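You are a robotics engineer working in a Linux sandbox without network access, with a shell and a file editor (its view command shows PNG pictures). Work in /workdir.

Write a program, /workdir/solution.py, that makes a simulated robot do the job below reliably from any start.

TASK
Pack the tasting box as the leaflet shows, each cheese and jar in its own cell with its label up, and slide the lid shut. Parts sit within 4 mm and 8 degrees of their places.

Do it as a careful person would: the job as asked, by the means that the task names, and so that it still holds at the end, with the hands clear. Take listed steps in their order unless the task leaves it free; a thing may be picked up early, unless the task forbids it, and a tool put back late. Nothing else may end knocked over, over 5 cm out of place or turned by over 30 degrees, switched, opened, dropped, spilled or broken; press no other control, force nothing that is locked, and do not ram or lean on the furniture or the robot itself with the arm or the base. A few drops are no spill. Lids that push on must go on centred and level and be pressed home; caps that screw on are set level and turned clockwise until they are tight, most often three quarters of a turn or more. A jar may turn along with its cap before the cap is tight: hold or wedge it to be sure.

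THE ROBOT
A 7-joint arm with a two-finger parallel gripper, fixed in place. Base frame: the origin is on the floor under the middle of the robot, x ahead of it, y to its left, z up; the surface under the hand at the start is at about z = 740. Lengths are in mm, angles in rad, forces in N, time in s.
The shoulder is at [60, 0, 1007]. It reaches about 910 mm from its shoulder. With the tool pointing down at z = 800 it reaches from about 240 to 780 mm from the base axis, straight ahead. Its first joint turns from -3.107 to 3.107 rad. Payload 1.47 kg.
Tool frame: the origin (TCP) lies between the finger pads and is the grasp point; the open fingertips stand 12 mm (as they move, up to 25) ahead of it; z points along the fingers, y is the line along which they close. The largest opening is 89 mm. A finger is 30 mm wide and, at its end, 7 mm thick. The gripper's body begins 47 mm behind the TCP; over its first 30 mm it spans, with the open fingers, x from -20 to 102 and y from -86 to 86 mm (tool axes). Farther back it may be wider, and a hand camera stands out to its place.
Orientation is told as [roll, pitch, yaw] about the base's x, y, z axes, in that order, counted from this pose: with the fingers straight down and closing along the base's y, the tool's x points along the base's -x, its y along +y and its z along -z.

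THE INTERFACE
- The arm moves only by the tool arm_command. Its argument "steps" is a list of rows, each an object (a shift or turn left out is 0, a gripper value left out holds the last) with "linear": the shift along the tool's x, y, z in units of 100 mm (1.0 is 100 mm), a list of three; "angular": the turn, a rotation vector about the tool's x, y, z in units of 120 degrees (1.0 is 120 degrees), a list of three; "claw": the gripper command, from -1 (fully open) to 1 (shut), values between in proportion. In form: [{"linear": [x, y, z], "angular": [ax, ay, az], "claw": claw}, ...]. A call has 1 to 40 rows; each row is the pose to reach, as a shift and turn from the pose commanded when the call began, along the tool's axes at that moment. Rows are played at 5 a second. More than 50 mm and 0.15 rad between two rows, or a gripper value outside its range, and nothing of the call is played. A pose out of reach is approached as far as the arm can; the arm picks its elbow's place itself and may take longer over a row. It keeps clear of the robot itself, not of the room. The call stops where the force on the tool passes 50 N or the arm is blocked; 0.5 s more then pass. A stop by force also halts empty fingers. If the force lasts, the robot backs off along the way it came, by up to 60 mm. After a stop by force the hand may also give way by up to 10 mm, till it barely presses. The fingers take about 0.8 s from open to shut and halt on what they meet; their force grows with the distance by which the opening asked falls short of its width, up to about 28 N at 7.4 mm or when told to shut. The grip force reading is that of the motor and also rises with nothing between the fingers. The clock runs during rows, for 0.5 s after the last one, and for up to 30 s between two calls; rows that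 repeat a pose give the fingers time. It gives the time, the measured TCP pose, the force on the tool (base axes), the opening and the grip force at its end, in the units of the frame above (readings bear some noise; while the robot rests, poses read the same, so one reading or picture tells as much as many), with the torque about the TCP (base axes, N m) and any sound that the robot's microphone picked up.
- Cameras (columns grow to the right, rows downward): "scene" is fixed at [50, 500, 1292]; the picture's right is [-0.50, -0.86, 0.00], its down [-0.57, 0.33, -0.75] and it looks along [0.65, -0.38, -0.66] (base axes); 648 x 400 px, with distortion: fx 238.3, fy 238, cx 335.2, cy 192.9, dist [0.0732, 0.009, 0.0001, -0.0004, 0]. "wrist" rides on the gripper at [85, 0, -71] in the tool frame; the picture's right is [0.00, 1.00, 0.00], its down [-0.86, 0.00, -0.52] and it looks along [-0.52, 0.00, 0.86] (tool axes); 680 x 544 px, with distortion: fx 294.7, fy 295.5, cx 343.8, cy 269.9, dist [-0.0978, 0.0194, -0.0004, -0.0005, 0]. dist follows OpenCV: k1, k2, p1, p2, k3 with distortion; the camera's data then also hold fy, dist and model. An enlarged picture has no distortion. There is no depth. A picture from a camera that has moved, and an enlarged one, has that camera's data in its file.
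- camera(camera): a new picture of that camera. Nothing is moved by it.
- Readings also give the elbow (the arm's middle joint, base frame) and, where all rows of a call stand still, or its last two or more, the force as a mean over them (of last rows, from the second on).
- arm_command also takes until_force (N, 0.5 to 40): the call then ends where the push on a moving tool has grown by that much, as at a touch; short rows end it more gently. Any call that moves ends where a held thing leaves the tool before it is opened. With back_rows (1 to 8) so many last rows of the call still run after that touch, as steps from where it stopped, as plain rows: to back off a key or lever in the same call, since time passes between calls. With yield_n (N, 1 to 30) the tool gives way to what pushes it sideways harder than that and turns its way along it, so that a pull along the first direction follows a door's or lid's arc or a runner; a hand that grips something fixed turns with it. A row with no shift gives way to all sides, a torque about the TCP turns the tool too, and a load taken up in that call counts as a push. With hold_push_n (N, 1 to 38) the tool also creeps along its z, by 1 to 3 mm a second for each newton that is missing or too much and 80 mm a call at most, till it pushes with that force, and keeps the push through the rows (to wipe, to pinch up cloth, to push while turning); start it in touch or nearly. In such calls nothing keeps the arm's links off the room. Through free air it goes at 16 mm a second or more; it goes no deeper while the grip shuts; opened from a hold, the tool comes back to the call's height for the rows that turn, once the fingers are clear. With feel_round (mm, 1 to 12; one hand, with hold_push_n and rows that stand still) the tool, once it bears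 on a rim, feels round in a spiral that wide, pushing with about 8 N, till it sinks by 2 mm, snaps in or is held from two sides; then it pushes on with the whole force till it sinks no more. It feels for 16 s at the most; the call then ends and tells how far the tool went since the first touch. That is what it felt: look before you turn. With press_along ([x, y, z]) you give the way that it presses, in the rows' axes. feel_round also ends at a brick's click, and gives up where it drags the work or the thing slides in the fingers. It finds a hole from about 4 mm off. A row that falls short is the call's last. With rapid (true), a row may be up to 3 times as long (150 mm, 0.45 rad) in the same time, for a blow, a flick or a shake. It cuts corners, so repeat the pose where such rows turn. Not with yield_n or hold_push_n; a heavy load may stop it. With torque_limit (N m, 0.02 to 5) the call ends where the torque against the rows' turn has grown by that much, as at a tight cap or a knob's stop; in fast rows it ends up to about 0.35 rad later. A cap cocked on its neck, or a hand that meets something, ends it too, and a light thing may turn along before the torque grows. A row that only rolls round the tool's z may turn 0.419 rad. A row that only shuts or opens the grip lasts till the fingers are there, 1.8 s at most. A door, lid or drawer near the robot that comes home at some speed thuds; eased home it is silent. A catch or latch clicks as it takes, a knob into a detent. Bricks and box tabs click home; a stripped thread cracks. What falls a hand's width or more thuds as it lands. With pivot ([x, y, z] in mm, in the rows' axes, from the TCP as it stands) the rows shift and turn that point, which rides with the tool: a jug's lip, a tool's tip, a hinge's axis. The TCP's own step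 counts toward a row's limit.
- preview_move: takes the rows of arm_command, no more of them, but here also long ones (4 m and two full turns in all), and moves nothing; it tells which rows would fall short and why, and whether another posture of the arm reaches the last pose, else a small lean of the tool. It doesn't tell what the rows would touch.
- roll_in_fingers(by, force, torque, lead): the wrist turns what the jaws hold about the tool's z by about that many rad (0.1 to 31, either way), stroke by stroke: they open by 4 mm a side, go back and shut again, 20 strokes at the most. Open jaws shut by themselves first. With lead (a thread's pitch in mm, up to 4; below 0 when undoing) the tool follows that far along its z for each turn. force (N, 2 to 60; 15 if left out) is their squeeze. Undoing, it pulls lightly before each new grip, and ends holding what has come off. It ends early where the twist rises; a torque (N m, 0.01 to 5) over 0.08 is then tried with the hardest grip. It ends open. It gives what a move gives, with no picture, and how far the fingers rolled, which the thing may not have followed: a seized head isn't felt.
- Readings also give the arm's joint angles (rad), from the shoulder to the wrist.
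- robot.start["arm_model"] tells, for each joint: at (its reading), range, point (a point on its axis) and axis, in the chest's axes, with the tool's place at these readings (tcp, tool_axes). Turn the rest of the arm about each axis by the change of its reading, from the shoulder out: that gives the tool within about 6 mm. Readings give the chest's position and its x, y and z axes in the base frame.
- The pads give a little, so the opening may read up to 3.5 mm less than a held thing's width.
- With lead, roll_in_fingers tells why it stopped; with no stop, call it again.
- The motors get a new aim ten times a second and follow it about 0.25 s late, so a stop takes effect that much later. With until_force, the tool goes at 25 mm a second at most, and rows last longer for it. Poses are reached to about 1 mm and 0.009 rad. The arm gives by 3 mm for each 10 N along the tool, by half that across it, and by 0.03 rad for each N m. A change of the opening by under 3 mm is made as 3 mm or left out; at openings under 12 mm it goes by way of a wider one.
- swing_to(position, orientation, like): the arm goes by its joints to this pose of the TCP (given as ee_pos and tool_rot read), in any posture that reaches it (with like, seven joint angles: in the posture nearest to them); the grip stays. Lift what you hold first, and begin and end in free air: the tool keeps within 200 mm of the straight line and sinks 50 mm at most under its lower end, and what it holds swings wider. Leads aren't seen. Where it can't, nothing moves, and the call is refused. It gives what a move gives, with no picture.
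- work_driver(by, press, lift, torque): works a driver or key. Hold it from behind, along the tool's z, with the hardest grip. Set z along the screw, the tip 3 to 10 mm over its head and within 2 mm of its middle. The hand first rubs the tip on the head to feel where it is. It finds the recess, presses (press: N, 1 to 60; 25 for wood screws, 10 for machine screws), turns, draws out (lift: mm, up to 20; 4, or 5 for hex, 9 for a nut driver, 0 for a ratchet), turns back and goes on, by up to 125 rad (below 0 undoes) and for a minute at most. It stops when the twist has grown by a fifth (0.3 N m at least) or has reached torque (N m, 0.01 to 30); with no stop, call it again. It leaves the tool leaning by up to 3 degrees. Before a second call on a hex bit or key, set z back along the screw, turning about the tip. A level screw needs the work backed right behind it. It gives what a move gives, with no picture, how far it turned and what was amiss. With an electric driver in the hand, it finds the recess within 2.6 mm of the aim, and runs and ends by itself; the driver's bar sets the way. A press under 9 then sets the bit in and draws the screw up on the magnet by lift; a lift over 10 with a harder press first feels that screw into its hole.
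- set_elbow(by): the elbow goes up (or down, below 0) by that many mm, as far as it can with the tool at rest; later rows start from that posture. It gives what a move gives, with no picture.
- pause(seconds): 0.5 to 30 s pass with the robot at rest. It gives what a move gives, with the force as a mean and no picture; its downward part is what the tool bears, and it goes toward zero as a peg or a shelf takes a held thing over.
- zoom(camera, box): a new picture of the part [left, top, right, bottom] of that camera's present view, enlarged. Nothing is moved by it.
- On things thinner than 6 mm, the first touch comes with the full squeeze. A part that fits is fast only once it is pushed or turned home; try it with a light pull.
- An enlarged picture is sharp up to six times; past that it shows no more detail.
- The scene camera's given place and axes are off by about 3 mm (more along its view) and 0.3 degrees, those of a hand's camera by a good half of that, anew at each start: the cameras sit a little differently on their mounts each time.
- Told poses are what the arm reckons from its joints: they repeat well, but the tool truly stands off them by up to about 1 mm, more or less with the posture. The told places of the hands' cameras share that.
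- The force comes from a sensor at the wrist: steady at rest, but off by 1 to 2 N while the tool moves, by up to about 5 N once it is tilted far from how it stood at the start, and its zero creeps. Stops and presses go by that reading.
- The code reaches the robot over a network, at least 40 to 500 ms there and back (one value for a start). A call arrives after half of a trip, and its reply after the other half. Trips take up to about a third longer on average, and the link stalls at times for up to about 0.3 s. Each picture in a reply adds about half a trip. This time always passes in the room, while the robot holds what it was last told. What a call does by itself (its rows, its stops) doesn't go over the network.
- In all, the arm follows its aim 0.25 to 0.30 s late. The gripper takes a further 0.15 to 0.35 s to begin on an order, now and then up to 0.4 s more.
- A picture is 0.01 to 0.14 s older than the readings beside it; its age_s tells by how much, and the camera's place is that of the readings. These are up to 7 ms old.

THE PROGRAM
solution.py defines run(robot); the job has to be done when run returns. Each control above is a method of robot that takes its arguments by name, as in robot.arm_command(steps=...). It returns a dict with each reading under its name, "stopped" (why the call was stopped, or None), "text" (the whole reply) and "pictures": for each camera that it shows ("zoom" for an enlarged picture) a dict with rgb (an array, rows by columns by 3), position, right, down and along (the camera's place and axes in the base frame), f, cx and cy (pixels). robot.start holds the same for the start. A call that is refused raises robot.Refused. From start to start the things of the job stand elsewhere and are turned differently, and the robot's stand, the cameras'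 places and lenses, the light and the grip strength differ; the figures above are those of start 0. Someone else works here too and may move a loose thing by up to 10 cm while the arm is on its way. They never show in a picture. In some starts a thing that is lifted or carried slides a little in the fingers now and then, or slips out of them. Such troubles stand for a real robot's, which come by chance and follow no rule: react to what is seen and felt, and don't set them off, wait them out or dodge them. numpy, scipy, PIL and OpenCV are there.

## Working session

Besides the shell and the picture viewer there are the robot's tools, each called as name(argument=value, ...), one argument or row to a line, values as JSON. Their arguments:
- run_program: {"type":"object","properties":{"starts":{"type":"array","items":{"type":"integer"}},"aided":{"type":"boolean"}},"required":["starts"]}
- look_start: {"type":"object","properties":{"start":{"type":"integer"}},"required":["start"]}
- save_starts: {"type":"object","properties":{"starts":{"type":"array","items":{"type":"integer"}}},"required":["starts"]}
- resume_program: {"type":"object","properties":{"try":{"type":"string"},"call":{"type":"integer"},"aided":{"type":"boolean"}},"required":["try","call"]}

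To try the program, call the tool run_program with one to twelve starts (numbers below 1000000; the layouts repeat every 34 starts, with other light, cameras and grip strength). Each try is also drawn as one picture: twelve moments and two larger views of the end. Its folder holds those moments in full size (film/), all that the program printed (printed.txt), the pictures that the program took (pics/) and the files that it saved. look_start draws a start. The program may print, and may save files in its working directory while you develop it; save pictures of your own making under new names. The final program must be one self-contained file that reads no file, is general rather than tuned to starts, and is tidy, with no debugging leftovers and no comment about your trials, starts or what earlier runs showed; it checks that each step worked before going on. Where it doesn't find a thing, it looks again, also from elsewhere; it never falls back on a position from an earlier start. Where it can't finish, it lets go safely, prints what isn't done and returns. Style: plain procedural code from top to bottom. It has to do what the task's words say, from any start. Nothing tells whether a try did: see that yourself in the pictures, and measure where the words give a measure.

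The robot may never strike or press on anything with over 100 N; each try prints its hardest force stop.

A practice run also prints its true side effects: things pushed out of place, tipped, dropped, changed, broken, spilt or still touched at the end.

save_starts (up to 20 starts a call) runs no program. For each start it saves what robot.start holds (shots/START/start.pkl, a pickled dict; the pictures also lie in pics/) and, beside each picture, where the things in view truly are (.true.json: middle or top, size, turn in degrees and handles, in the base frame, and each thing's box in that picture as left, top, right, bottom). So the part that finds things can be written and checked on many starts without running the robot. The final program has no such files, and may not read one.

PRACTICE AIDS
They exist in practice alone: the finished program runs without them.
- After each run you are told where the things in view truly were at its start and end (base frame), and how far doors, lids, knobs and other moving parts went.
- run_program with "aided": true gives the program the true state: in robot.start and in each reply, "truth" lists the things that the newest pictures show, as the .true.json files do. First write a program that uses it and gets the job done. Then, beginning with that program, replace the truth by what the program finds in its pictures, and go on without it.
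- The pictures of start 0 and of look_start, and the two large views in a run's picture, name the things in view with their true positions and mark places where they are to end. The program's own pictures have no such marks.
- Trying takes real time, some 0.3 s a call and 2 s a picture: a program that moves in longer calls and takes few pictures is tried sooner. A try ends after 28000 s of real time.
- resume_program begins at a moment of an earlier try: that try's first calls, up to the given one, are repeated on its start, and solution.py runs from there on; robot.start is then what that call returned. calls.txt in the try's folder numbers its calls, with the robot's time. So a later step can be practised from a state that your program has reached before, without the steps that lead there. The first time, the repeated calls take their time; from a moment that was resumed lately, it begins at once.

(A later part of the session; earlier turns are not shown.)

```bash
cd /workdir; cat dev/parts/d_look.py dev/parts/f_box.py dev/parts/z_run.py
```

```text
# ---------------------------------------------------------------- looking

def photo():
    return prepare(call("camera", camera="wrist")["pictures"]["wrist"], opening())


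def photo_of(name):
    """A wrist picture, enlarged to take in a thing and a margin round it."""
    lens = rig["lens"]
    local = apply(inv(tool() @ rig["mount"]) @ world[name], corners(grown(SHAPES[name]["hull"], 12)))
    ideal = (local[:, :2] / np.maximum(local[:, 2:], 10)).clip(-1.4, 1.4)
    bent = ideal * (1 + lens["dist"][0] * np.sum(ideal ** 2, axis=1, keepdims=True))
    pixels, size = bent * lens["f"] + (lens["cx"], lens["cy"]), np.array(lens["rgb"].shape[1::-1])
    half = max(np.max(np.ptp(pixels, axis=0) / size) * 0.5 + 0.02, 0.1) * size
    if half[0] > 0.42 * size[0]:
        return photo()
    middle = np.clip((pixels.min(0) + pixels.max(0)) / 2, half, size - half)
    box = [int(round(v)) for v in (*(middle - half), *(middle + half))]
    return prepare(call("zoom", camera="wrist", box=box)["pictures"]["zoom"], opening())


def survey_view(bearing, radius):
    travel(from_polar([radius, bearing, 1200, 0, 0, -0.49]))
    return without([photo()], [rig["held"]])[0]


def table_at(pics, bearing):
    """Whether the pictures show table within reach at this bearing."""
    grid = np.array([[from_polar([r, bearing + b, 0, 0, 0, 0])[:2, 3] for r in range(350, 800, 15)]
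                     for b in np.linspace(-0.1, 0.1, 9)])
    return mean_map(pics, grid, "table", 0, 0.3).mean() > 0.25


def survey(attempt=0):
    """Pictures from high above, over all of the table that the arm can reach; each attempt looks from elsewhere."""
    first, radius = polar(tool())[1] + 0.27 * attempt, 370 + 40 * attempt
    pics = [survey_view(first, radius)]
    for way in 1, -1:
        bearing = first + 0.55 * way
        while abs(bearing) < 2.6 and table_at(pics, bearing + 0.05 * way):
            pics.append(survey_view(bearing, radius))
            bearing += 0.55 * way
    return pics


def table_middle(pics):
    grid = map_grid(SHOULDER, 900)[::8, ::8]
    table = grid[mean_map(pics, grid, "table", 0) > 0.5]
    if len(table) == 0:
        raise RuntimeError("no table is in sight")
    return table.mean(0)


def look_round(needed):
    """Find anew whatever lies about on the table, from other places too if need be; gives the needed things not seen."""
    for attempt in range(3):
        pics, found = survey(attempt), []
        rig["survey"] = without(pics, ["box"])
        for name in sorted(["box", "leaflet", "lid", *PLAN], key=lambda name: name in rig["lost"]):
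            if name in rig["packed"] or name in world and in_box(name) and name not in rig["lost"]:
                continue
            pose, quality, rest = None, 0.0, without(pics, found + rig["packed"])
            if name in world and name not in rig["lost"]:
                pose, quality = fit(rest, name, world[name], freedom_at(name, world[name]))
            if quality < 0.55:
                pose, quality = best_of([(pose, quality), find(rest, name, table_middle(pics), 750)])
            note(f"found {name} {quality:.2f}", pose) if quality < 0.45 else 0
            if quality > (0.27 if name in needed else 0.5):
                found.append(name)
                put(name, pose)
        missing = [name for name in needed if name not in found]
        if not missing:
            break
    return missing


def put(name, pose):
    """Note where a thing is; what has been packed goes along with the box."""
    if name == "box":
        for part in rig["packed"]:
            world[part] = pose @ inv(world["box"]) @ world[part]
    world[name] = pose


def in_box(name):
    return name != "box" and gap_to("box", middle_of(name, world[name])) < 0


def on_rim():
    lid = inv(world["box"]) @ world["lid"]
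    return rig["held"] != "lid" and np.hypot(*lid[:2, 3]) < 70 and abs(lid[2, 3] - RIM) < 4 and tilt_of(lid) < 0.04


def in_grooves(pose):
    """Judged by the handle, which hangs a little low while the lid is far out."""
    lid = inv(world["box"]) @ pose
    x, y, z = apply(lid, (HANDLE_X, 0, 0))
    return 80 < x < 270 and abs(y) < 6 and -10 < z - SILL < 5 and abs(yaw_of(lid)) < 0.08 and tilt_of(lid) < 0.2


def spot(name, pics):
    """Measure a thing in these pictures; gives whether they show it about where it was."""
    if name in GOODS and fallen(name, world[name]):
        pose, quality = fit_fallen(pics, name, [world[name]])
    else:
        hidden = [*rig["packed"], rig["held"], *["lid"] * int(on_rim())] if name == "box" else []
        pose, quality = fit(without(pics, hidden), name, world[name], freedom_at(name, world[name]))
        if "cheese" in name:
            pose = along_stripe(pics[-1], pose)
    note(f"spot {name} q {quality:.2f} moved {apart(pose, world[name]):.1f}", pose) if quality < 0.6 or apart(pose, world[name]) > 2.5 else 0
    if quality > 0.45:
        put(name, pose)
    return quality > 0.45


def search_nearby(name, height):
    """Look round a thing's last place, in the box as well; gives its likeliest pose and how well that fits."""
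    pics, middle = look_about(name, height), middle_of(name, world[name])[:2]
    others = set(world) - {name}
    if name == "box":
        return find(without(pics, others - set(rig["packed"])), name, middle, 300)
    if gap_to("box", middle_of(name, world[name])) < 100:
        spot("box", without(pics, ["lid"]))
    if name in GOODS:
        fits = [find(without(pics, others), name, middle, 300)]
        if fits[0][1] < 0.7:
            fits.append(find_in_box(without(pics, others & set(GOODS)), name))
    else:
        fits = [find_plate(without(pics, others - {"box"}), name, middle)]
    pose, quality = best_of(fits)
    note(f"nearby {name} q {quality:.2f}", pose)
    return (None, 0.0) if pose is None else (rested(name, pose), quality)


def find_again(name):
    """Look for a thing that isn't where it was: nearby first, then all over the table."""
    rig["lost"].add(name)
    pose, quality = search_nearby(name, 210)
    if quality < 0.5:
        look_round([name])
        pose, quality = best_of([(pose, quality), search_nearby(name, 240)])
    if quality < 0.3:
        raise RuntimeError(f"the {name} is not to be seen")
    put(name, pose)
    rig["lost"].discard(name)
    rig["blocked"] = []


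def views_of(name, height):
    """Poses above a thing, or leaning towards it if it is far, that the arm can take; the last joint's turn rising."""
    radius, bearing = polar(shift(*middle_of(name, world[name])) @ DOWN)[:2]
    lean = np.arctan(max(radius - 620, 0) / height)
    poses = [from_polar([np.clip(radius, 280, 620), bearing, TABLE + height, twist, 0, -lean])
             for twist in np.linspace(-2.4, 2.4, 13)]
    return [pose for pose in poses if clearance(apply(pose, hand_points(FULL_OPEN))) > 25] or views_of(name, height + 40)


def views_all_round(name, height):
    poses = views_of(name, height)
    poses = [poses[k] for k in np.unique(np.linspace(0, len(poses) - 1, 4).round().astype(int))]
    return poses[::-1] if polar(tool())[3] > 0 else poses


def look_about(name, height):
    """Pictures from several sides of the place where a thing was last."""
    pics = []
    if not rig["held"]:
        grip(FULL_OPEN)
    for pose in views_all_round(name, height):
        travel(pose)
        pics.append(photo())
    return without(pics, [rig["held"]])


def view_box():
    """Measure the box from above, finding it again if need be. Gives the picture."""
    for _ in range(5):
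        travel(min(views_of("box", 215), key=lambda pose: angle_between(pose, tool())))
        before, pic = world["box"], photo_of("box")
        if not spot("box", [pic]):
            find_again("box")
        elif apart(before, world["box"]) < 8:
            return pic
    raise RuntimeError("the box can't be measured")


def check_open_end(pic):
    """Turn the box's frame round if the picture shows its low end at the other side."""
    ways = [fit([pic], "box", world["box"] @ turn(z=flip), LOOSE, (4, 2, 1.2))[1] for flip in (0, np.pi)]
    note(f"ends {ways[0]:.2f} {ways[1]:.2f}") if ways[0] < ways[1] + 0.08 else 0
    if ways[1] > ways[0]:
        world["box"] = world["box"] @ turn(z=np.pi)


def sight_box_all_round():
    """The box's corners as the camera sees them from four sides; None if the box moved meanwhile."""
    check_open_end(view_box())
    sightings = []
    for pose in views_all_round("box", 250):
        travel(pose)
        before, pic = world["box"], photo_of("box")
        if not spot("box", [pic]) or apart(before, world["box"]) > 7:
            return None
        free, _ = fit([pic], "box", world["box"], LOOSE, (4, 2, 1.2))
        sightings.append((pic["told"], apply(inv(eye(pic)) @ free, corners(SHAPES["box"]["hull"]))))
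    return sightings


def calibrate():
    """Learn how the wrist camera really sits on its mount."""
    sightings = sight_box_all_round() or sight_box_all_round() or sight_box_all_round()
    if not sightings:
        raise RuntimeError("the box can't be measured from all sides")

    def errors(x):
        mount, box = nudged(np.eye(4), x[:6]), nudged(world["box"], x[6:])
        target = apply(box, corners(SHAPES["box"]["hull"]))
        misses = [(apply(told @ mount, seen) - target).ravel() for told, seen in sightings]
        return np.concatenate([*misses, x / [1.5, 1.5, 1.5, 0.002, 0.002, 0.002, 9, 9, 0.2, 0.002, 0.002, 0.1]])

    world["box"][2, 3] = TABLE
    result = least_squares(errors, np.zeros(12), x_scale=[1, 1, 1, 0.01, 0.01, 0.01] * 2)
    note(f"calibrated {result.x[:3].round(1).tolist()} rms {np.std(result.fun[:-12]):.2f} n {len(sightings)}")
    rig["mount error"] = nudged(np.eye(4), result.x[:6])
    world["box"] = nudged(world["box"], result.x[6:] * (1, 1, 0, 0, 0, 1))


def room_map(mover):
    """A grid over the table and each cell's distance from all that is neither bare table nor the thing to be moved."""
    grid = map_grid(world["box"][:2, 3], 660)
    points = np.dstack([grid, np.full(grid.shape[:2], TABLE + 10)])
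    maps = class_maps(rig["survey"], grid, "table", 0)
    bare = np.nan_to_num(maps).max(0) > 0.3
    bare |= ~np.isfinite(maps).any(0) & (gap_to("box", points) < 80)
    bare |= gap_to(mover, points) < 10
    bare = cv2.morphologyEx(cv2.medianBlur(bare.astype(np.uint8), 3), cv2.MORPH_OPEN, np.ones((7, 7), np.uint8))
    for name in set(world) - {mover, *rig["packed"]}:
        bare[gap_to(name, points) < 2] = 0
    return grid, cv2.distanceTransform(np.pad(bare, 1), cv2.DIST_L2, 5)[1:-1, 1:-1] * CELL


def room_at(room, points):
    grid, distances = room
    cells = ((points[..., :2] - grid[0, 0]) / CELL).round().astype(int).clip(0, len(grid) - 1)
    return distances[cells[..., 1], cells[..., 0]]


# ---------------------------------------------------------------- making room round the box

def stances(name):
    """The two ways for the upright hand to stand over a part's place, seen from the place.

    At a corner cell the fingers close across its diagonal and stand off towards the middle of the box.
    """
    if "cheese" not in name:
        return [turn(z=yaw) for yaw in (np.pi / 2, -np.pi / 2)]
    inward = np.arctan2(*-np.sign(PLAN[name][::-1]))
    return [turn(z=inward) @ shift(OFF_CENTRE) @ turn(z=flip) for flip in (0, np.pi)]


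def spare(poses):
    """How much room the hand has to spare at these poses, against its reach and the leaflet."""
    reach = min(reach_margin(pose) for pose in poses)
    if reach < 0:
        return reach
    points = hand_points(60)
    return min(reach, min(gap_to("leaflet", apply(pose, points)).min() for pose in poses) - 6)


def cell_spare(box, name, stance):
    return spare([box @ shift(*PLAN[name], z) @ stance @ DOWN for z in (60, 140)])


def best_stance(name):
    return max(stances(name), key=lambda stance: min(cell_spare(world["box"], name, stance), 20)
               - abs(polar(world["box"] @ stance @ DOWN)[3]))


def runway_spare(box, yaw):
    """The same for the way of the lid's handle, from outside to shut."""
    poses = [box @ upright(x, y, z, yaw) for x, y, z in ((290, 12, 80), (290, 12, 115), (190, 0, 80), (85, 0, 80), (60, 0, 150))]
    lid = apply(box, surface_points((-125, 300, -80, 85, 50, 90), 30))
    return min(spare(poses), gap_to("leaflet", lid).min() + 10)


def box_suits(box, for_lid, margin):
    if for_lid:
        return any(runway_spare(box, yaw) > margin for yaw in (np.pi / 2, -np.pi / 2))
    return all(any(cell_spare(box, name, stance) > margin for stance in stances(name)) for name in reversed(PLAN))


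def plan_drag(room, for_lid, margin):
    """The least move over bare table that brings the box to a suitable place: a grasp and the box's poses on the way."""
    start, rim = world["box"], surface_points((-100, 100, -70, 70, 0, 0), 9)
    rim = rim[(np.abs(rim[:, 0]) == 100) | (np.abs(rim[:, 1]) == 70)]
    holds = [hold for hold in grasps("box", [0]) if spare([start @ hold, raised(start @ hold, 40)]) > 0]
    moves = itertools.product(range(-320, 321, 20), range(-320, 321, 20), np.radians(range(-180, 181, 10)))
    for x, y, yaw in sorted(moves, key=lambda move: np.hypot(*move[:2]) + 110 * abs(move[2])):
        goal = nudged(start, (x, y, 0, 0, 0, yaw))
        if room_at(room, apply(goal, rim)).min() < 12 or not box_suits(goal, for_lid, margin):
            continue
        for corner in (0.5, 0.5), (1, 0), (0, 1):
            shares = np.vstack([np.linspace((0, 0), corner, 30), np.linspace(corner, (1, 1), 30)])
            way = [nudged(start, (a * x, a * y, 0, 0, 0, b * yaw)) for a, b in shares]
            if all(room_at(room, apply(pose, rim)).min() > 4 for pose in way):
                for hold in holds:
                    if spare([pose @ hold for pose in way[::-3]]) > 0:
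                        return hold, way[::-3][::-1]
    return None


def make_room(for_lid):
    """Draw the box along the table by a wall, if the arm can't reach its cells or slide its lid where it stands."""
    for _ in range(4):
        if box_suits(world["box"], for_lid, 4):
            return
        look_round(["box"])
        rig["survey"] += without([view_box()], ["box"])
        room, start = room_map("box"), world["box"]
        plan = plan_drag(room, for_lid, 25) or plan_drag(room, for_lid, 8)
        if plan is None:
            break
        hold, way = plan
        note("drag", inv(start) @ way[-1])
        if not take("box", lambda: hold):
            break
        if apart(start, world["box"]) < 8:
            route([raised(tool_for(pose), 0.7) for pose in way], 8, 2)
        let_go(flat_pose(*held_pose()[:2, 3], TABLE, yaw_of(held_pose())))
        view_box()
    if not box_suits(world["box"], for_lid, 0):
        raise RuntimeError("the box can't be brought to where there is room to work")


# ---------------------------------------------------------------- the job

def begin(robot):
    rig.clear()
    world.clear()
    rig.update(robot=robot, now=robot.start, lens=robot.start["pictures"]["wrist"], held=None, packed=[], lost=set(), blocked=[], jams=0)
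    rig.update({"aim": tool(), "mount": inv(tool()) @ told_camera(rig["lens"]), "mount error": np.eye(4)})
    line(raised(tool(), max(TABLE + 410 - tool()[2, 3], 0)), 40, 0)


def stand_clear():
    """Set down whatever is held and raise the hand."""
    if rig["held"] not in (None, "box"):
        try:
            set_on_table(held_pose())
        except RuntimeError:
            line(raised(tool(), -250), 5, until_force=3)
    if still_held():
        let_go(held_pose())
    line(above(tool(), max(TABLE + 260 - tool()[2, 3], 0)), 25)


def run(robot):
    begin(robot)
    amiss, shut = [], False
    try:
        missing = look_round(["box", "leaflet", "lid", *PLAN])
        if missing:
            raise RuntimeError("not to be seen: " + ", ".join(missing))
        calibrate()
        for name in PLAN:
            pack(name)
        amiss = put_right()
        shut_lid()
        shut = True
    except (RuntimeError, robot.Refused) as trouble:
        print(f"Stopped: {trouble}.")
    stand_clear()
    undone = [f"the {name} is not in its place" for name in PLAN if name in amiss or name not in rig["packed"]]
    undone += [] if shut else ["the lid is not shut"]
    print("Not done: " + "; ".join(undone) + "." if undone else "The box is packed and shut.")
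```

```bash
cd /workdir; cat dev/parts/e_take.py dev/parts/h_lid.py
```

```text
# ---------------------------------------------------------------- choosing a grasp

def grip_width(name):
    if name in GOODS:
        return FLATS if "cheese" in name else 43.6
    return {"box": 8.0, "lid": 16.0}.get(name, 4.0)


def approach_opening(name, width):
    if name in DIVIDERS and fallen(name, world[name]):
        return max(width + 10, 28)
    return width + (6 if in_box(name) else 16)


def hold_at(tips, width, lean=0.0):
    """The tool pose that has the fingertips at this pose; a lean above 0 lifts the camera."""
    return tips @ turn(y=lean) @ DOWN @ shift(z=-finger_tip(width))


def round_yaws(name):
    """The directions from which a cheese or jar can be gripped."""
    top = world[name][:3, 2]
    if abs(top[2]) < 0.97:
        return np.arctan2(top[1], top[0]) + np.array([0, np.pi])
    if "cheese" in name and top[2] > 0:
        return yaw_of(world[name]) + np.arange(8) * np.pi / 4 + np.pi / 8
    return yaw_of(world["box"]) + np.arange(24) * np.pi / 12


def round_grasps(name, leans, yaws, depth=4.0):
    """Grasps of a cheese or jar with the fingertips so far past its middle."""
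    seats = [inv(world[name]) @ flat_pose(*middle_of(name, world[name]), yaw) for yaw in yaws]
    return [hold_at(seat @ shift(-depth * np.sin(lean), 0, -depth * np.cos(lean)), grip_width(name), lean)
            for lean in leans for seat in seats]


def grasps(name, leans=np.arange(0, 0.9, 0.1)):
    """The usual ways to hold a thing: tool poses in its own frame."""
    if name in GOODS:
        return round_grasps(name, leans, round_yaws(name))
    if name == "lid":
        seats, level, rise = [flat_pose(HANDLE_X, 0, 0, yaw) for yaw in (np.pi / 2, -np.pi / 2)], 6.5, 16
    elif name == "box":
        walls = [shift(x, y) for x in (0, -60, 60) for y in (66, -66)] + [flat_pose(-96, 0, 0, np.pi / 2)]
        seats, level, rise = [wall @ turn(z=yaw) for wall in walls for yaw in (0, np.pi)], 50.5, 16
    else:
        seats, level, rise = [turn(z=yaw) @ shift(x) for yaw in (np.pi / 2, -np.pi / 2) for x in (22, -22)], 16.0, 10
    return [hold_at(seat @ shift(z=level + rise * abs(np.sin(lean))), grip_width(name), lean)
            for lean in leans for seat in seats]


def hand_tilt(pose):
    return tilt_of(pose @ DOWN)


def same_spot(a, b):
    """Whether two tool poses put the fingertips in the same places."""
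    return apart(a @ shift(z=22), b @ shift(z=22)) < 2.8 and abs(a[:3, 1] @ b[:3, 1]) > 0.995


def best_grasp(name, holds, width=None, least=-1.0, suits=lambda hold: True):
    """The most upright of these grasps that is within reach and has room for the fingers; None if none has."""
    points = hand_points(approach_opening(name, width or grip_width(name)))
    best, hollow = (-np.inf, None), name == "box" or in_box(name)
    for hold in sorted(holds, key=lambda hold: hand_tilt(world[name] @ hold)):
        pose = world[name] @ hold
        if hand_tilt(pose) > 1.2 or 3 * 12 - 100 * hand_tilt(pose) < best[0]:
            break
        if min(reach_margin(pose), reach_margin(raised(pose, 60))) < 0 or apply(pose, points)[:, 2].min() < TABLE:
            continue
        if any(same_spot(pose, other) for other in rig["blocked"]):
            continue
        room = min(clearance(apply(pose @ shift(z=-back), points), [name], hollow) for back in (0, 12, 25, 50, 110))
        score = 3 * min(room, 12) - 100 * hand_tilt(pose) - 60 * (not suits(hold)) - 2 * abs(polar(pose)[3])
        if room > least and score > best[0]:
            best = (score, hold)
    return best[1]


def first_found(options):
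    return next((option for option in options if option is not None), None)


# ---------------------------------------------------------------- taking hold and letting go

def look_before_grasp(name, hold):
    """Measure a thing from over its grasp; gives whether it is about where the grasp was planned."""
    planned, pics = world[name], []
    if opening() < 80:
        grip(FULL_OPEN)
    for height in {"box": (140,), "lid": (170, 70)}.get(name, (100,)):
        goal = world[name] @ hold
        if hand_tilt(goal) > 0.9:
            goal = upright(*goal[:3, 3], split_lean(goal)[1])
        travel(above(goal @ shift(z=-height), 0))
        pics.append(photo_of(name))
        if not spot(name, pics):
            find_again(name)
            return False
        if apart(planned, world[name]) > 15 or angle_between(planned, world[name]) > 0.2:
            return False
    return True


def still_between_fingers(name):
    pics = without([photo()], rig["packed"] if name == "box" else [])
    pose, quality = fit(pics, name, world[name], freedom_at(name, world[name]), (6, 3, 1.5))
    note(f"between {name} q {quality:.2f}", inv(world[name]) @ pose) if quality < 0.5 or apart(pose, world[name]) > 3 else 0
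    return quality > 0.3 and apart(pose, world[name]) < 5


def reach_down(name, hold, wide):
    """Come down round a thing with open fingers; gives whether it is between them."""
    goal = world[name] @ hold
    near = goal @ shift(z=-46 if in_box(name) or hand_tilt(goal) > 0.9 else -28)
    if hand_tilt(goal) > 0.9:
        grip(wide)
        travel(near)
    line(near, 20, 3, width=wide)
    settle(near)
    if line(goal, 5, until_force=5) and apart(tool(), goal) > 2:
        rig["blocked"].append(goal)
        return False
    return fallen(name, world[name]) or still_between_fingers(name)


def back_off():
    route([tool() @ shift(z=-30), above(tool() @ shift(z=-30), 50)], 15)


def take(name, plan, width=None):
    """Grip a thing with the grasp that plan() gives, again if it has moved; gives False if there is no grasp."""
    width = width or grip_width(name)
    for _ in range(10):
        hold = plan()
        if hold is None:
            return False
        note(f"take {name} {polar(world[name] @ hold).round(2).tolist()}")
        if not look_before_grasp(name, hold):
            continue
        wide = approach_opening(name, width)
        if reach_down(name, hold, wide):
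            grip(width - 7.5 if width > 20 else 0)
            if abs(opening() - width) < (5 if width > 20 else 2.2):
                if name in GOODS:
                    grip(min(opening() - 2.2, width - 1.5))  # firm enough; a harder squeeze would flip it if it slipped
                off = inv(world[name] @ hold) @ tool()  # the pads square the thing up, except along their faces
                hold = hold @ shift(off[0, 3], 0, off[2, 3]) @ turn(y=rotvec(off)[1])
                rig.update({"held": name, "in hand": inv(hold), "aim": tool(), "blocked": []})
                return True
            note("bad grip")
            rig["blocked"].append(world[name] @ hold)
            grip(wide)
        note(f"missed {name}")
        back_off()
    return False


def lift(by):
    """Raise what has been gripped; gives whether it is still held."""
    route([raised(rig["aim"], 4), raised(rig["aim"], 10), raised(rig["aim"], 30), above(rig["aim"], by)], 14, 0)
    return still_held()


def still_held():
    """Whether the fingers still hold their thing; if not, it is taken to lie below them."""
    name = rig["held"]
    if name and (opening() < 1.8 or rig["now"]["finger_force"] < 1.5):
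        note(f"LOST {name}", tool() @ rig["in hand"])
        world[name], rig["held"] = flat_pose(*held_pose()[:2, 3], TABLE, yaw_of(held_pose())), None
        rig["lost"].add(name)
    return rig["held"] is not None


def tool_for(pose):
    """The tool pose that puts the held thing at this pose."""
    return pose @ inv(rig["in hand"])


def held_pose():
    return tool() @ rig["in hand"]


def let_go(rests_at, rise=70):
    """Open the fingers a little and draw the hand up and away."""
    name, rig["held"], width = rig["held"], None, opening()
    put(name, rests_at)
    if "cheese" in name and in_box(name):
        grip(width + 1)  # it slides to the floor between the pads
    grip(width + (10 if name not in GOODS else 6 if in_box(name) else 14))
    clear = raised(rig["aim"], 15) @ shift(z=-18)
    route([raised(rig["aim"], 4), clear, above(clear, rise - 33)], 14, 2)


def set_down(place):
    """Carry the held thing to a place and lower it till it rests; gives whether it was let go there."""
    goal = tool_for(place)
    travel(raised(goal, 56))
    if still_held():
        line(raised(goal, 16), 12, 0)
        line(raised(goal, -3), 3, until_force=3)
    if not still_held():
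        return False
    note("set down", inv(place) @ held_pose())
    let_go(place)
    return True


def table_places(name, attitude):
    """Poses of the held thing in this attitude on bare spots of the table, the nearest and handiest first."""
    room, shape = room_map(name), SHAPES[name]
    points = apply(attitude, outer_points(name))
    attitude = shift(*-points.mean(0)[:2], -points[:, 2].min()) @ attitude
    spots = np.dstack([room[0], np.full(room[0].shape[:2], TABLE)])[::6, ::6].reshape(-1, 3)
    radius = np.hypot(*(spots[:, :2] - SHOULDER[:2]).T)
    free = room_at(room, spots) - np.hypot(*shape["hull"][1:4:2])
    cost = np.linalg.norm(spots - held_pose()[:3, 3], axis=1) - 4 * np.minimum(free, 40)
    for k in np.argsort(cost):
        if free[k] > 15 and 320 < radius[k] < 650:
            places = [flat_pose(*spots[k], yaw) @ attitude for yaw in np.arange(24) * np.pi / 12]
            outward = unit(spots[k, :2] - SHOULDER[:2])
            yield from sorted(places, key=lambda pose: -pose[:2, 2] @ outward if abs(pose[2, 2]) < 0.7
                              else abs(polar(tool_for(pose))[3]))[:9]


def set_on_table(attitude=np.eye(4)):
    """Put the held thing down where the hand can take it again; goods that aren't upright yet need room for that."""
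    name, points = rig["held"], hand_points(opening() + 14)
    for place in itertools.islice(table_places(name, attitude), 4000):
        poses = [tool_for(place), raised(tool_for(place), 60)]
        if name in GOODS and fallen(name, place):
            top = place[:2, 2] if abs(place[2, 2]) < 0.7 else place[:2, 3] - SHOULDER[:2]
            tips = flat_pose(*middle_of(name, place), np.arctan2(-top[1], -top[0]))
            poses.append(hold_at(tips, grip_width(name), RIGHTING_LEAN))
        if all(reach_margin(pose) > 10 for pose in poses) and all(clearance(apply(pose, points), [name]) > 12 for pose in poses):
            set_down(place)
            if tilt_of(place) > 0.1:
                rig["lost"].add(name)
            return
    raise RuntimeError(f"there is no room to set down the {name}")


def pressing_pose(name):
    """A tool pose that puts the shut fingertips on top of a flat thing, as near its middle as the arm can reach."""
    spots = [(x, 0, 5) for x in (0, -30, 30, -60)] + [(HANDLE_X, y, HANDLE[5]) for y in (0, 35, -35)]
    if name in DIVIDERS:
        spots = [(2 * np.sign(world[name][2, 0]), y, 15) for y in (0, 35, -35)]
    for point, lean in itertools.product(apply(world[name], spots), np.arange(0, 0.65, 0.1)):
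        bearing = polar(shift(*point) @ DOWN)[1]
        pose = hold_at(flat_pose(*point[:2], point[2] + 16 * np.sin(lean), bearing + np.pi), 0, lean)
        if (min(reach_margin(raised(pose, height)) for height in (-15, 40)) > 0
                and clearance(apply(pose, hand_points(0)), [name]) > 0):
            return pose
    raise RuntimeError(f"there is no way to grip the {name}")


def draw_aside(name):
    """Press on the lid or a divider that can't be gripped where it lies, and draw it to a freer, handier spot."""
    look_round([name])
    pose, room = pressing_pose(name), room_map(name)
    table = cv2.convexHull(room[0][room[1] > 25].astype(np.float32))
    outline = apply(world[name], surface_points(SHAPES[name]["hull"], 16))

    def merit(step):
        half, moved = np.vstack([outline + step / 3, outline + step * 2 / 3]), outline + step
        inside = cv2.pointPolygonTest(table, moved.mean(0)[:2].tolist(), True)
        handle = apply(world[name], (HANDLE_X * (name == "lid"), 0, 0)) + step
        return (2 * min(inside, 40) + 8 * min(clearance(np.vstack([half, moved]), [name]), 5)
                + 2 * min(room_at(room, moved).min(), 50) - 300 * np.mean(room_at(room, half) == 0)
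                - max(abs(polar(shift(*handle) @ DOWN)[0] - 480), 100) - 0.2 * np.linalg.norm(step))

    steps = np.vstack([circle(length, 0, 36) for length in (40, 80, 120)])
    if outline[:, 2].max() > TABLE + (22 if name == "lid" else 6):  # what it lies on may come along, unless it slides off
        steps = [step for step in steps[:72] if np.linalg.norm(step) < 41 or name == "lid" and step @ world[name][:3, 0] < -56]
    step = max(steps, key=merit)
    note(f"draw {step.round()} {polar(pose).round(2)}")
    grip(0)
    travel(raised(pose, 40))
    line(raised(pose, -15), 5, until_force=3)
    line(shift(*step) @ rig["aim"], 5, hold_push_n=6, press_along=(-tool()[2, :3]).tolist())
    rig["aim"] = tool()
    line(above(tool(), 60), 15)
    world[name] = shift(*step) @ world[name]
    find_again(name)


# ---------------------------------------------------------------- the lid

def runway_hold():
    """The upright grasp of the lid with which the hand has the most room to slide it in."""
    return max(grasps("lid", [0]), key=lambda hold: runway_spare(world["box"], split_lean(hold)[1]))


def rim_pose(hold):
    """Where the lid can lie askew on the box's rim, set down with this grasp and taken up for sliding."""
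    for yaw in 0.2, -0.2, 0.7, -0.7, 1.2, -1.2:
        pose = world["box"] @ flat_pose(-25, 0, RIM, yaw)
        hands = [raised(pose @ grasp, up) for grasp in (hold, runway_hold()) for up in (0, 40)]
        if spare(hands) > 0 and gap_to("leaflet", apply(pose, surface_points(SHAPES["lid"]["hull"], 20))).min() > 8:
            return pose
    return None


def lay_on_rim():
    """Lay the held lid on the box, where it lies level and can be gripped true."""
    for _ in range(5):
        pose = rim_pose(inv(rig["in hand"]))
        if pose is None:
            break
        before = world["box"]
        travel(tool_for(raised(pose, 30)))
        if not still_held():
            return
        if spot("box", [photo()]) and apart(before, world["box"]) < 8:
            pose = world["box"] @ inv(before) @ pose
            line(tool_for(raised(pose, 13)), 8, 0)
            line(tool_for(raised(pose, -3)), 2, until_force=3)
            note("laid", inv(pose) @ held_pose())
            if still_held():
                let_go(pose)
            return
        find_again("box")
        if not still_held():
            return
    set_on_table()


def nose_at(x, y, z, yaw=0.0, pitch=0.0):
    """The tool pose that puts the middle of the lid's front edge here in the box."""
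    return tool_for(world["box"] @ flat_pose(x, y, z, yaw) @ turn(-0.7 * pitch, pitch) @ shift(95.5))


def feel():
    """The push against the lid's nose, and the moment with which the nose is held down."""
    reply = call("pause", seconds=1.0)
    return np.array([np.dot(reply["wrist_force"], world["box"][:3, 0]), -np.dot(reply["wrist_torque"], world["box"][:3, 1])])


def handle_in_hand():
    """Where the camera sees the held lid's handle, in the tool frame."""
    pose, _ = fit([photo()], "lid", held_pose(), SLID, (12, 6, 3, 1.5))
    return apply(inv(tool()) @ pose, (HANDLE_X, 0, 10))


def line_up():
    """Carry the lid from the rim to the box's open end; gives whether it still sits in the fingers as it was gripped."""
    gripped = handle_in_hand()
    route([raised(rig["aim"], 16), nose_at(99.5, -7, RIM + 16, ASKEW, DIP)], 16, 2)
    if not still_held():
        return False
    settle(rig["aim"])
    slid = handle_in_hand() - gripped
    note(f"nose slid {slid.round(1).tolist()}", inv(world["box"]) @ held_pose() @ shift(-95.5))
    if np.linalg.norm(slid) > 3:
        rig["in hand"] = shift(*slid) @ rig["in hand"]
    return np.linalg.norm(slid) <= 3


def start_lid():
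    """Lead the lid's nose into the grooves, one corner ahead of the other; gives whether it is in and runs freely."""
    free = feel()
    route([nose_at(99.5, -7, SILL + 3, ASKEW, DIP)], 4, 0)
    route([nose_at(99.5, -7, SILL - 1.8, ASKEW, DIP), nose_at(99.5, 0, SILL - 1.8, ASKEW, DIP)], 2, 0)
    route([nose_at(96, 0, SILL - 1.8, ASKEW, DIP), nose_at(88, 0, SILL - 1.5, 0, DIP)], 1.2, 0)
    line(nose_at(76, 0, SILL - 0.5, 0, DIP), 3)
    pushed = (feel() - free)[0]
    line(nose_at(76, 0, SILL + 6), 2)
    held_down = (feel() - free)[1]
    note(f"entry push {pushed:.2f} held down {held_down:.3f}")
    if not still_held() or pushed > PUSH or held_down < 0.04:
        return False
    route([nose_at(72, 0, SILL + 0.5), nose_at(42, 0, SILL + 0.5)], 4)
    pushed = (feel() - free)[0]
    note(f"entry second push {pushed:.2f}")
    return pushed < PUSH and still_held()


def slide_home():
    """Push the lid home between loosened fingers, where it can't bind; stop if it starts to take the box along."""
    slack, start = 3, (inv(world["box"]) @ held_pose())[0, 3] - 95.5
    end = LID_HOME - 95.5 - slack - 2
    grip(grip_width("lid") + 2 * slack)
    free = feel()
    for x in np.linspace(start - slack, end + 8, 2 + int((start - end) / 45))[1:]:
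        line(nose_at(x, 0, SILL + 0.5), 8)
        pushed = (feel() - free)[0]
        note(f"stroke {x:.0f} push {pushed:.2f}")
        if pushed > PUSH:
            rig["jams"] += 1
            break
    else:
        line(nose_at(end, 0, SILL + 0.5), 1.5, 2)
    let_go(world["box"] @ shift(max((inv(world["box"]) @ held_pose())[0, 3] + slack, LID_HOME), 0, SILL))


def slide_in():
    """Take the lid off the rim and slide it into its grooves, or lay it back if its nose doesn't enter."""
    laid = world["lid"]
    if not spot("box", [photo_of("lid")]):
        view_box()
    if not take("lid", lambda: runway_hold() if on_rim() else None):
        return
    if apart(laid, world["lid"]) > 8:  # the box may have been moved along with it
        lift(40)
    elif line_up():
        if start_lid():
            slide_home()
        elif still_held():
            route([nose_at(76, 0, SILL + 0.5), nose_at(118, 0, SILL + 0.5), nose_at(118, 0, RIM + 30)], 6)
    if still_held():
        lay_on_rim()


def lid_gap():
    """How far the lid stands open; infinite if it doesn't show in the grooves."""
    expected = inv(world["box"]) @ world["lid"]
    pic = view_box()
    if expected[0, 3] > 25:
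        return expected[0, 3] - LID_HOME
    pose, quality = fit([pic], "handle", world["box"] @ shift(expected[0, 3], 0, SILL), ON_TABLE)
    lid = inv(world["box"]) @ pose
    note(f"lid q {quality:.2f}", lid)
    if quality < 0.3 or abs(lid[1, 3]) > 2.5:
        rig["lost"].add("lid")
        return np.inf
    world["lid"] = pose
    return lid[0, 3] - LID_HOME


def about_handle(angle):
    """The lid's turn about its handle; above 0 its nose rises."""
    return shift(HANDLE_X, 0, 10) @ turn(y=angle) @ shift(-HANDLE_X, 0, -10)


def handle_grasp():
    """A grasp of the handle; for more reach the hand may slant across it, which tips the lid up as the fingers shut."""
    ways = [shift(z=8 * slant) @ about_handle(slant) @ shift(y=aside) for slant in (0, 0.25) for aside in (0, 25, -25)]
    return first_found(best_grasp("lid", [way @ hold for hold in grasps("lid", np.arange(0, 0.65, 0.1))],
                                  suits=lambda hold: rim_pose(squared(hold)) is not None) for way in ways)


def squared(hold):
    return about_handle(np.arctan(hold[2, 1] / hold[0, 1])) @ hold


def shut_lid():
    """Bring the lid on from wherever it is: from the table to the rim, from there into the grooves, and home."""
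    for _ in range(16):
        if "lid" in rig["lost"]:
            find_again("lid")
        if in_grooves(world["lid"]):
            gap = lid_gap()
            if gap < 1.5:
                return
            if rig["jams"] > 3:
                break
            if gap < np.inf and take("lid", lambda: runway_hold() if in_grooves(world["lid"]) else None):
                slide_home()
        elif on_rim():
            slide_in()
        else:
            make_room(True)
            if not take("lid", handle_grasp):
                draw_aside("lid")
                continue
            rig["in hand"] = inv(squared(inv(rig["in hand"])))
            if lift(70):
                lay_on_rim()
    raise RuntimeError("the lid doesn't slide shut")
```

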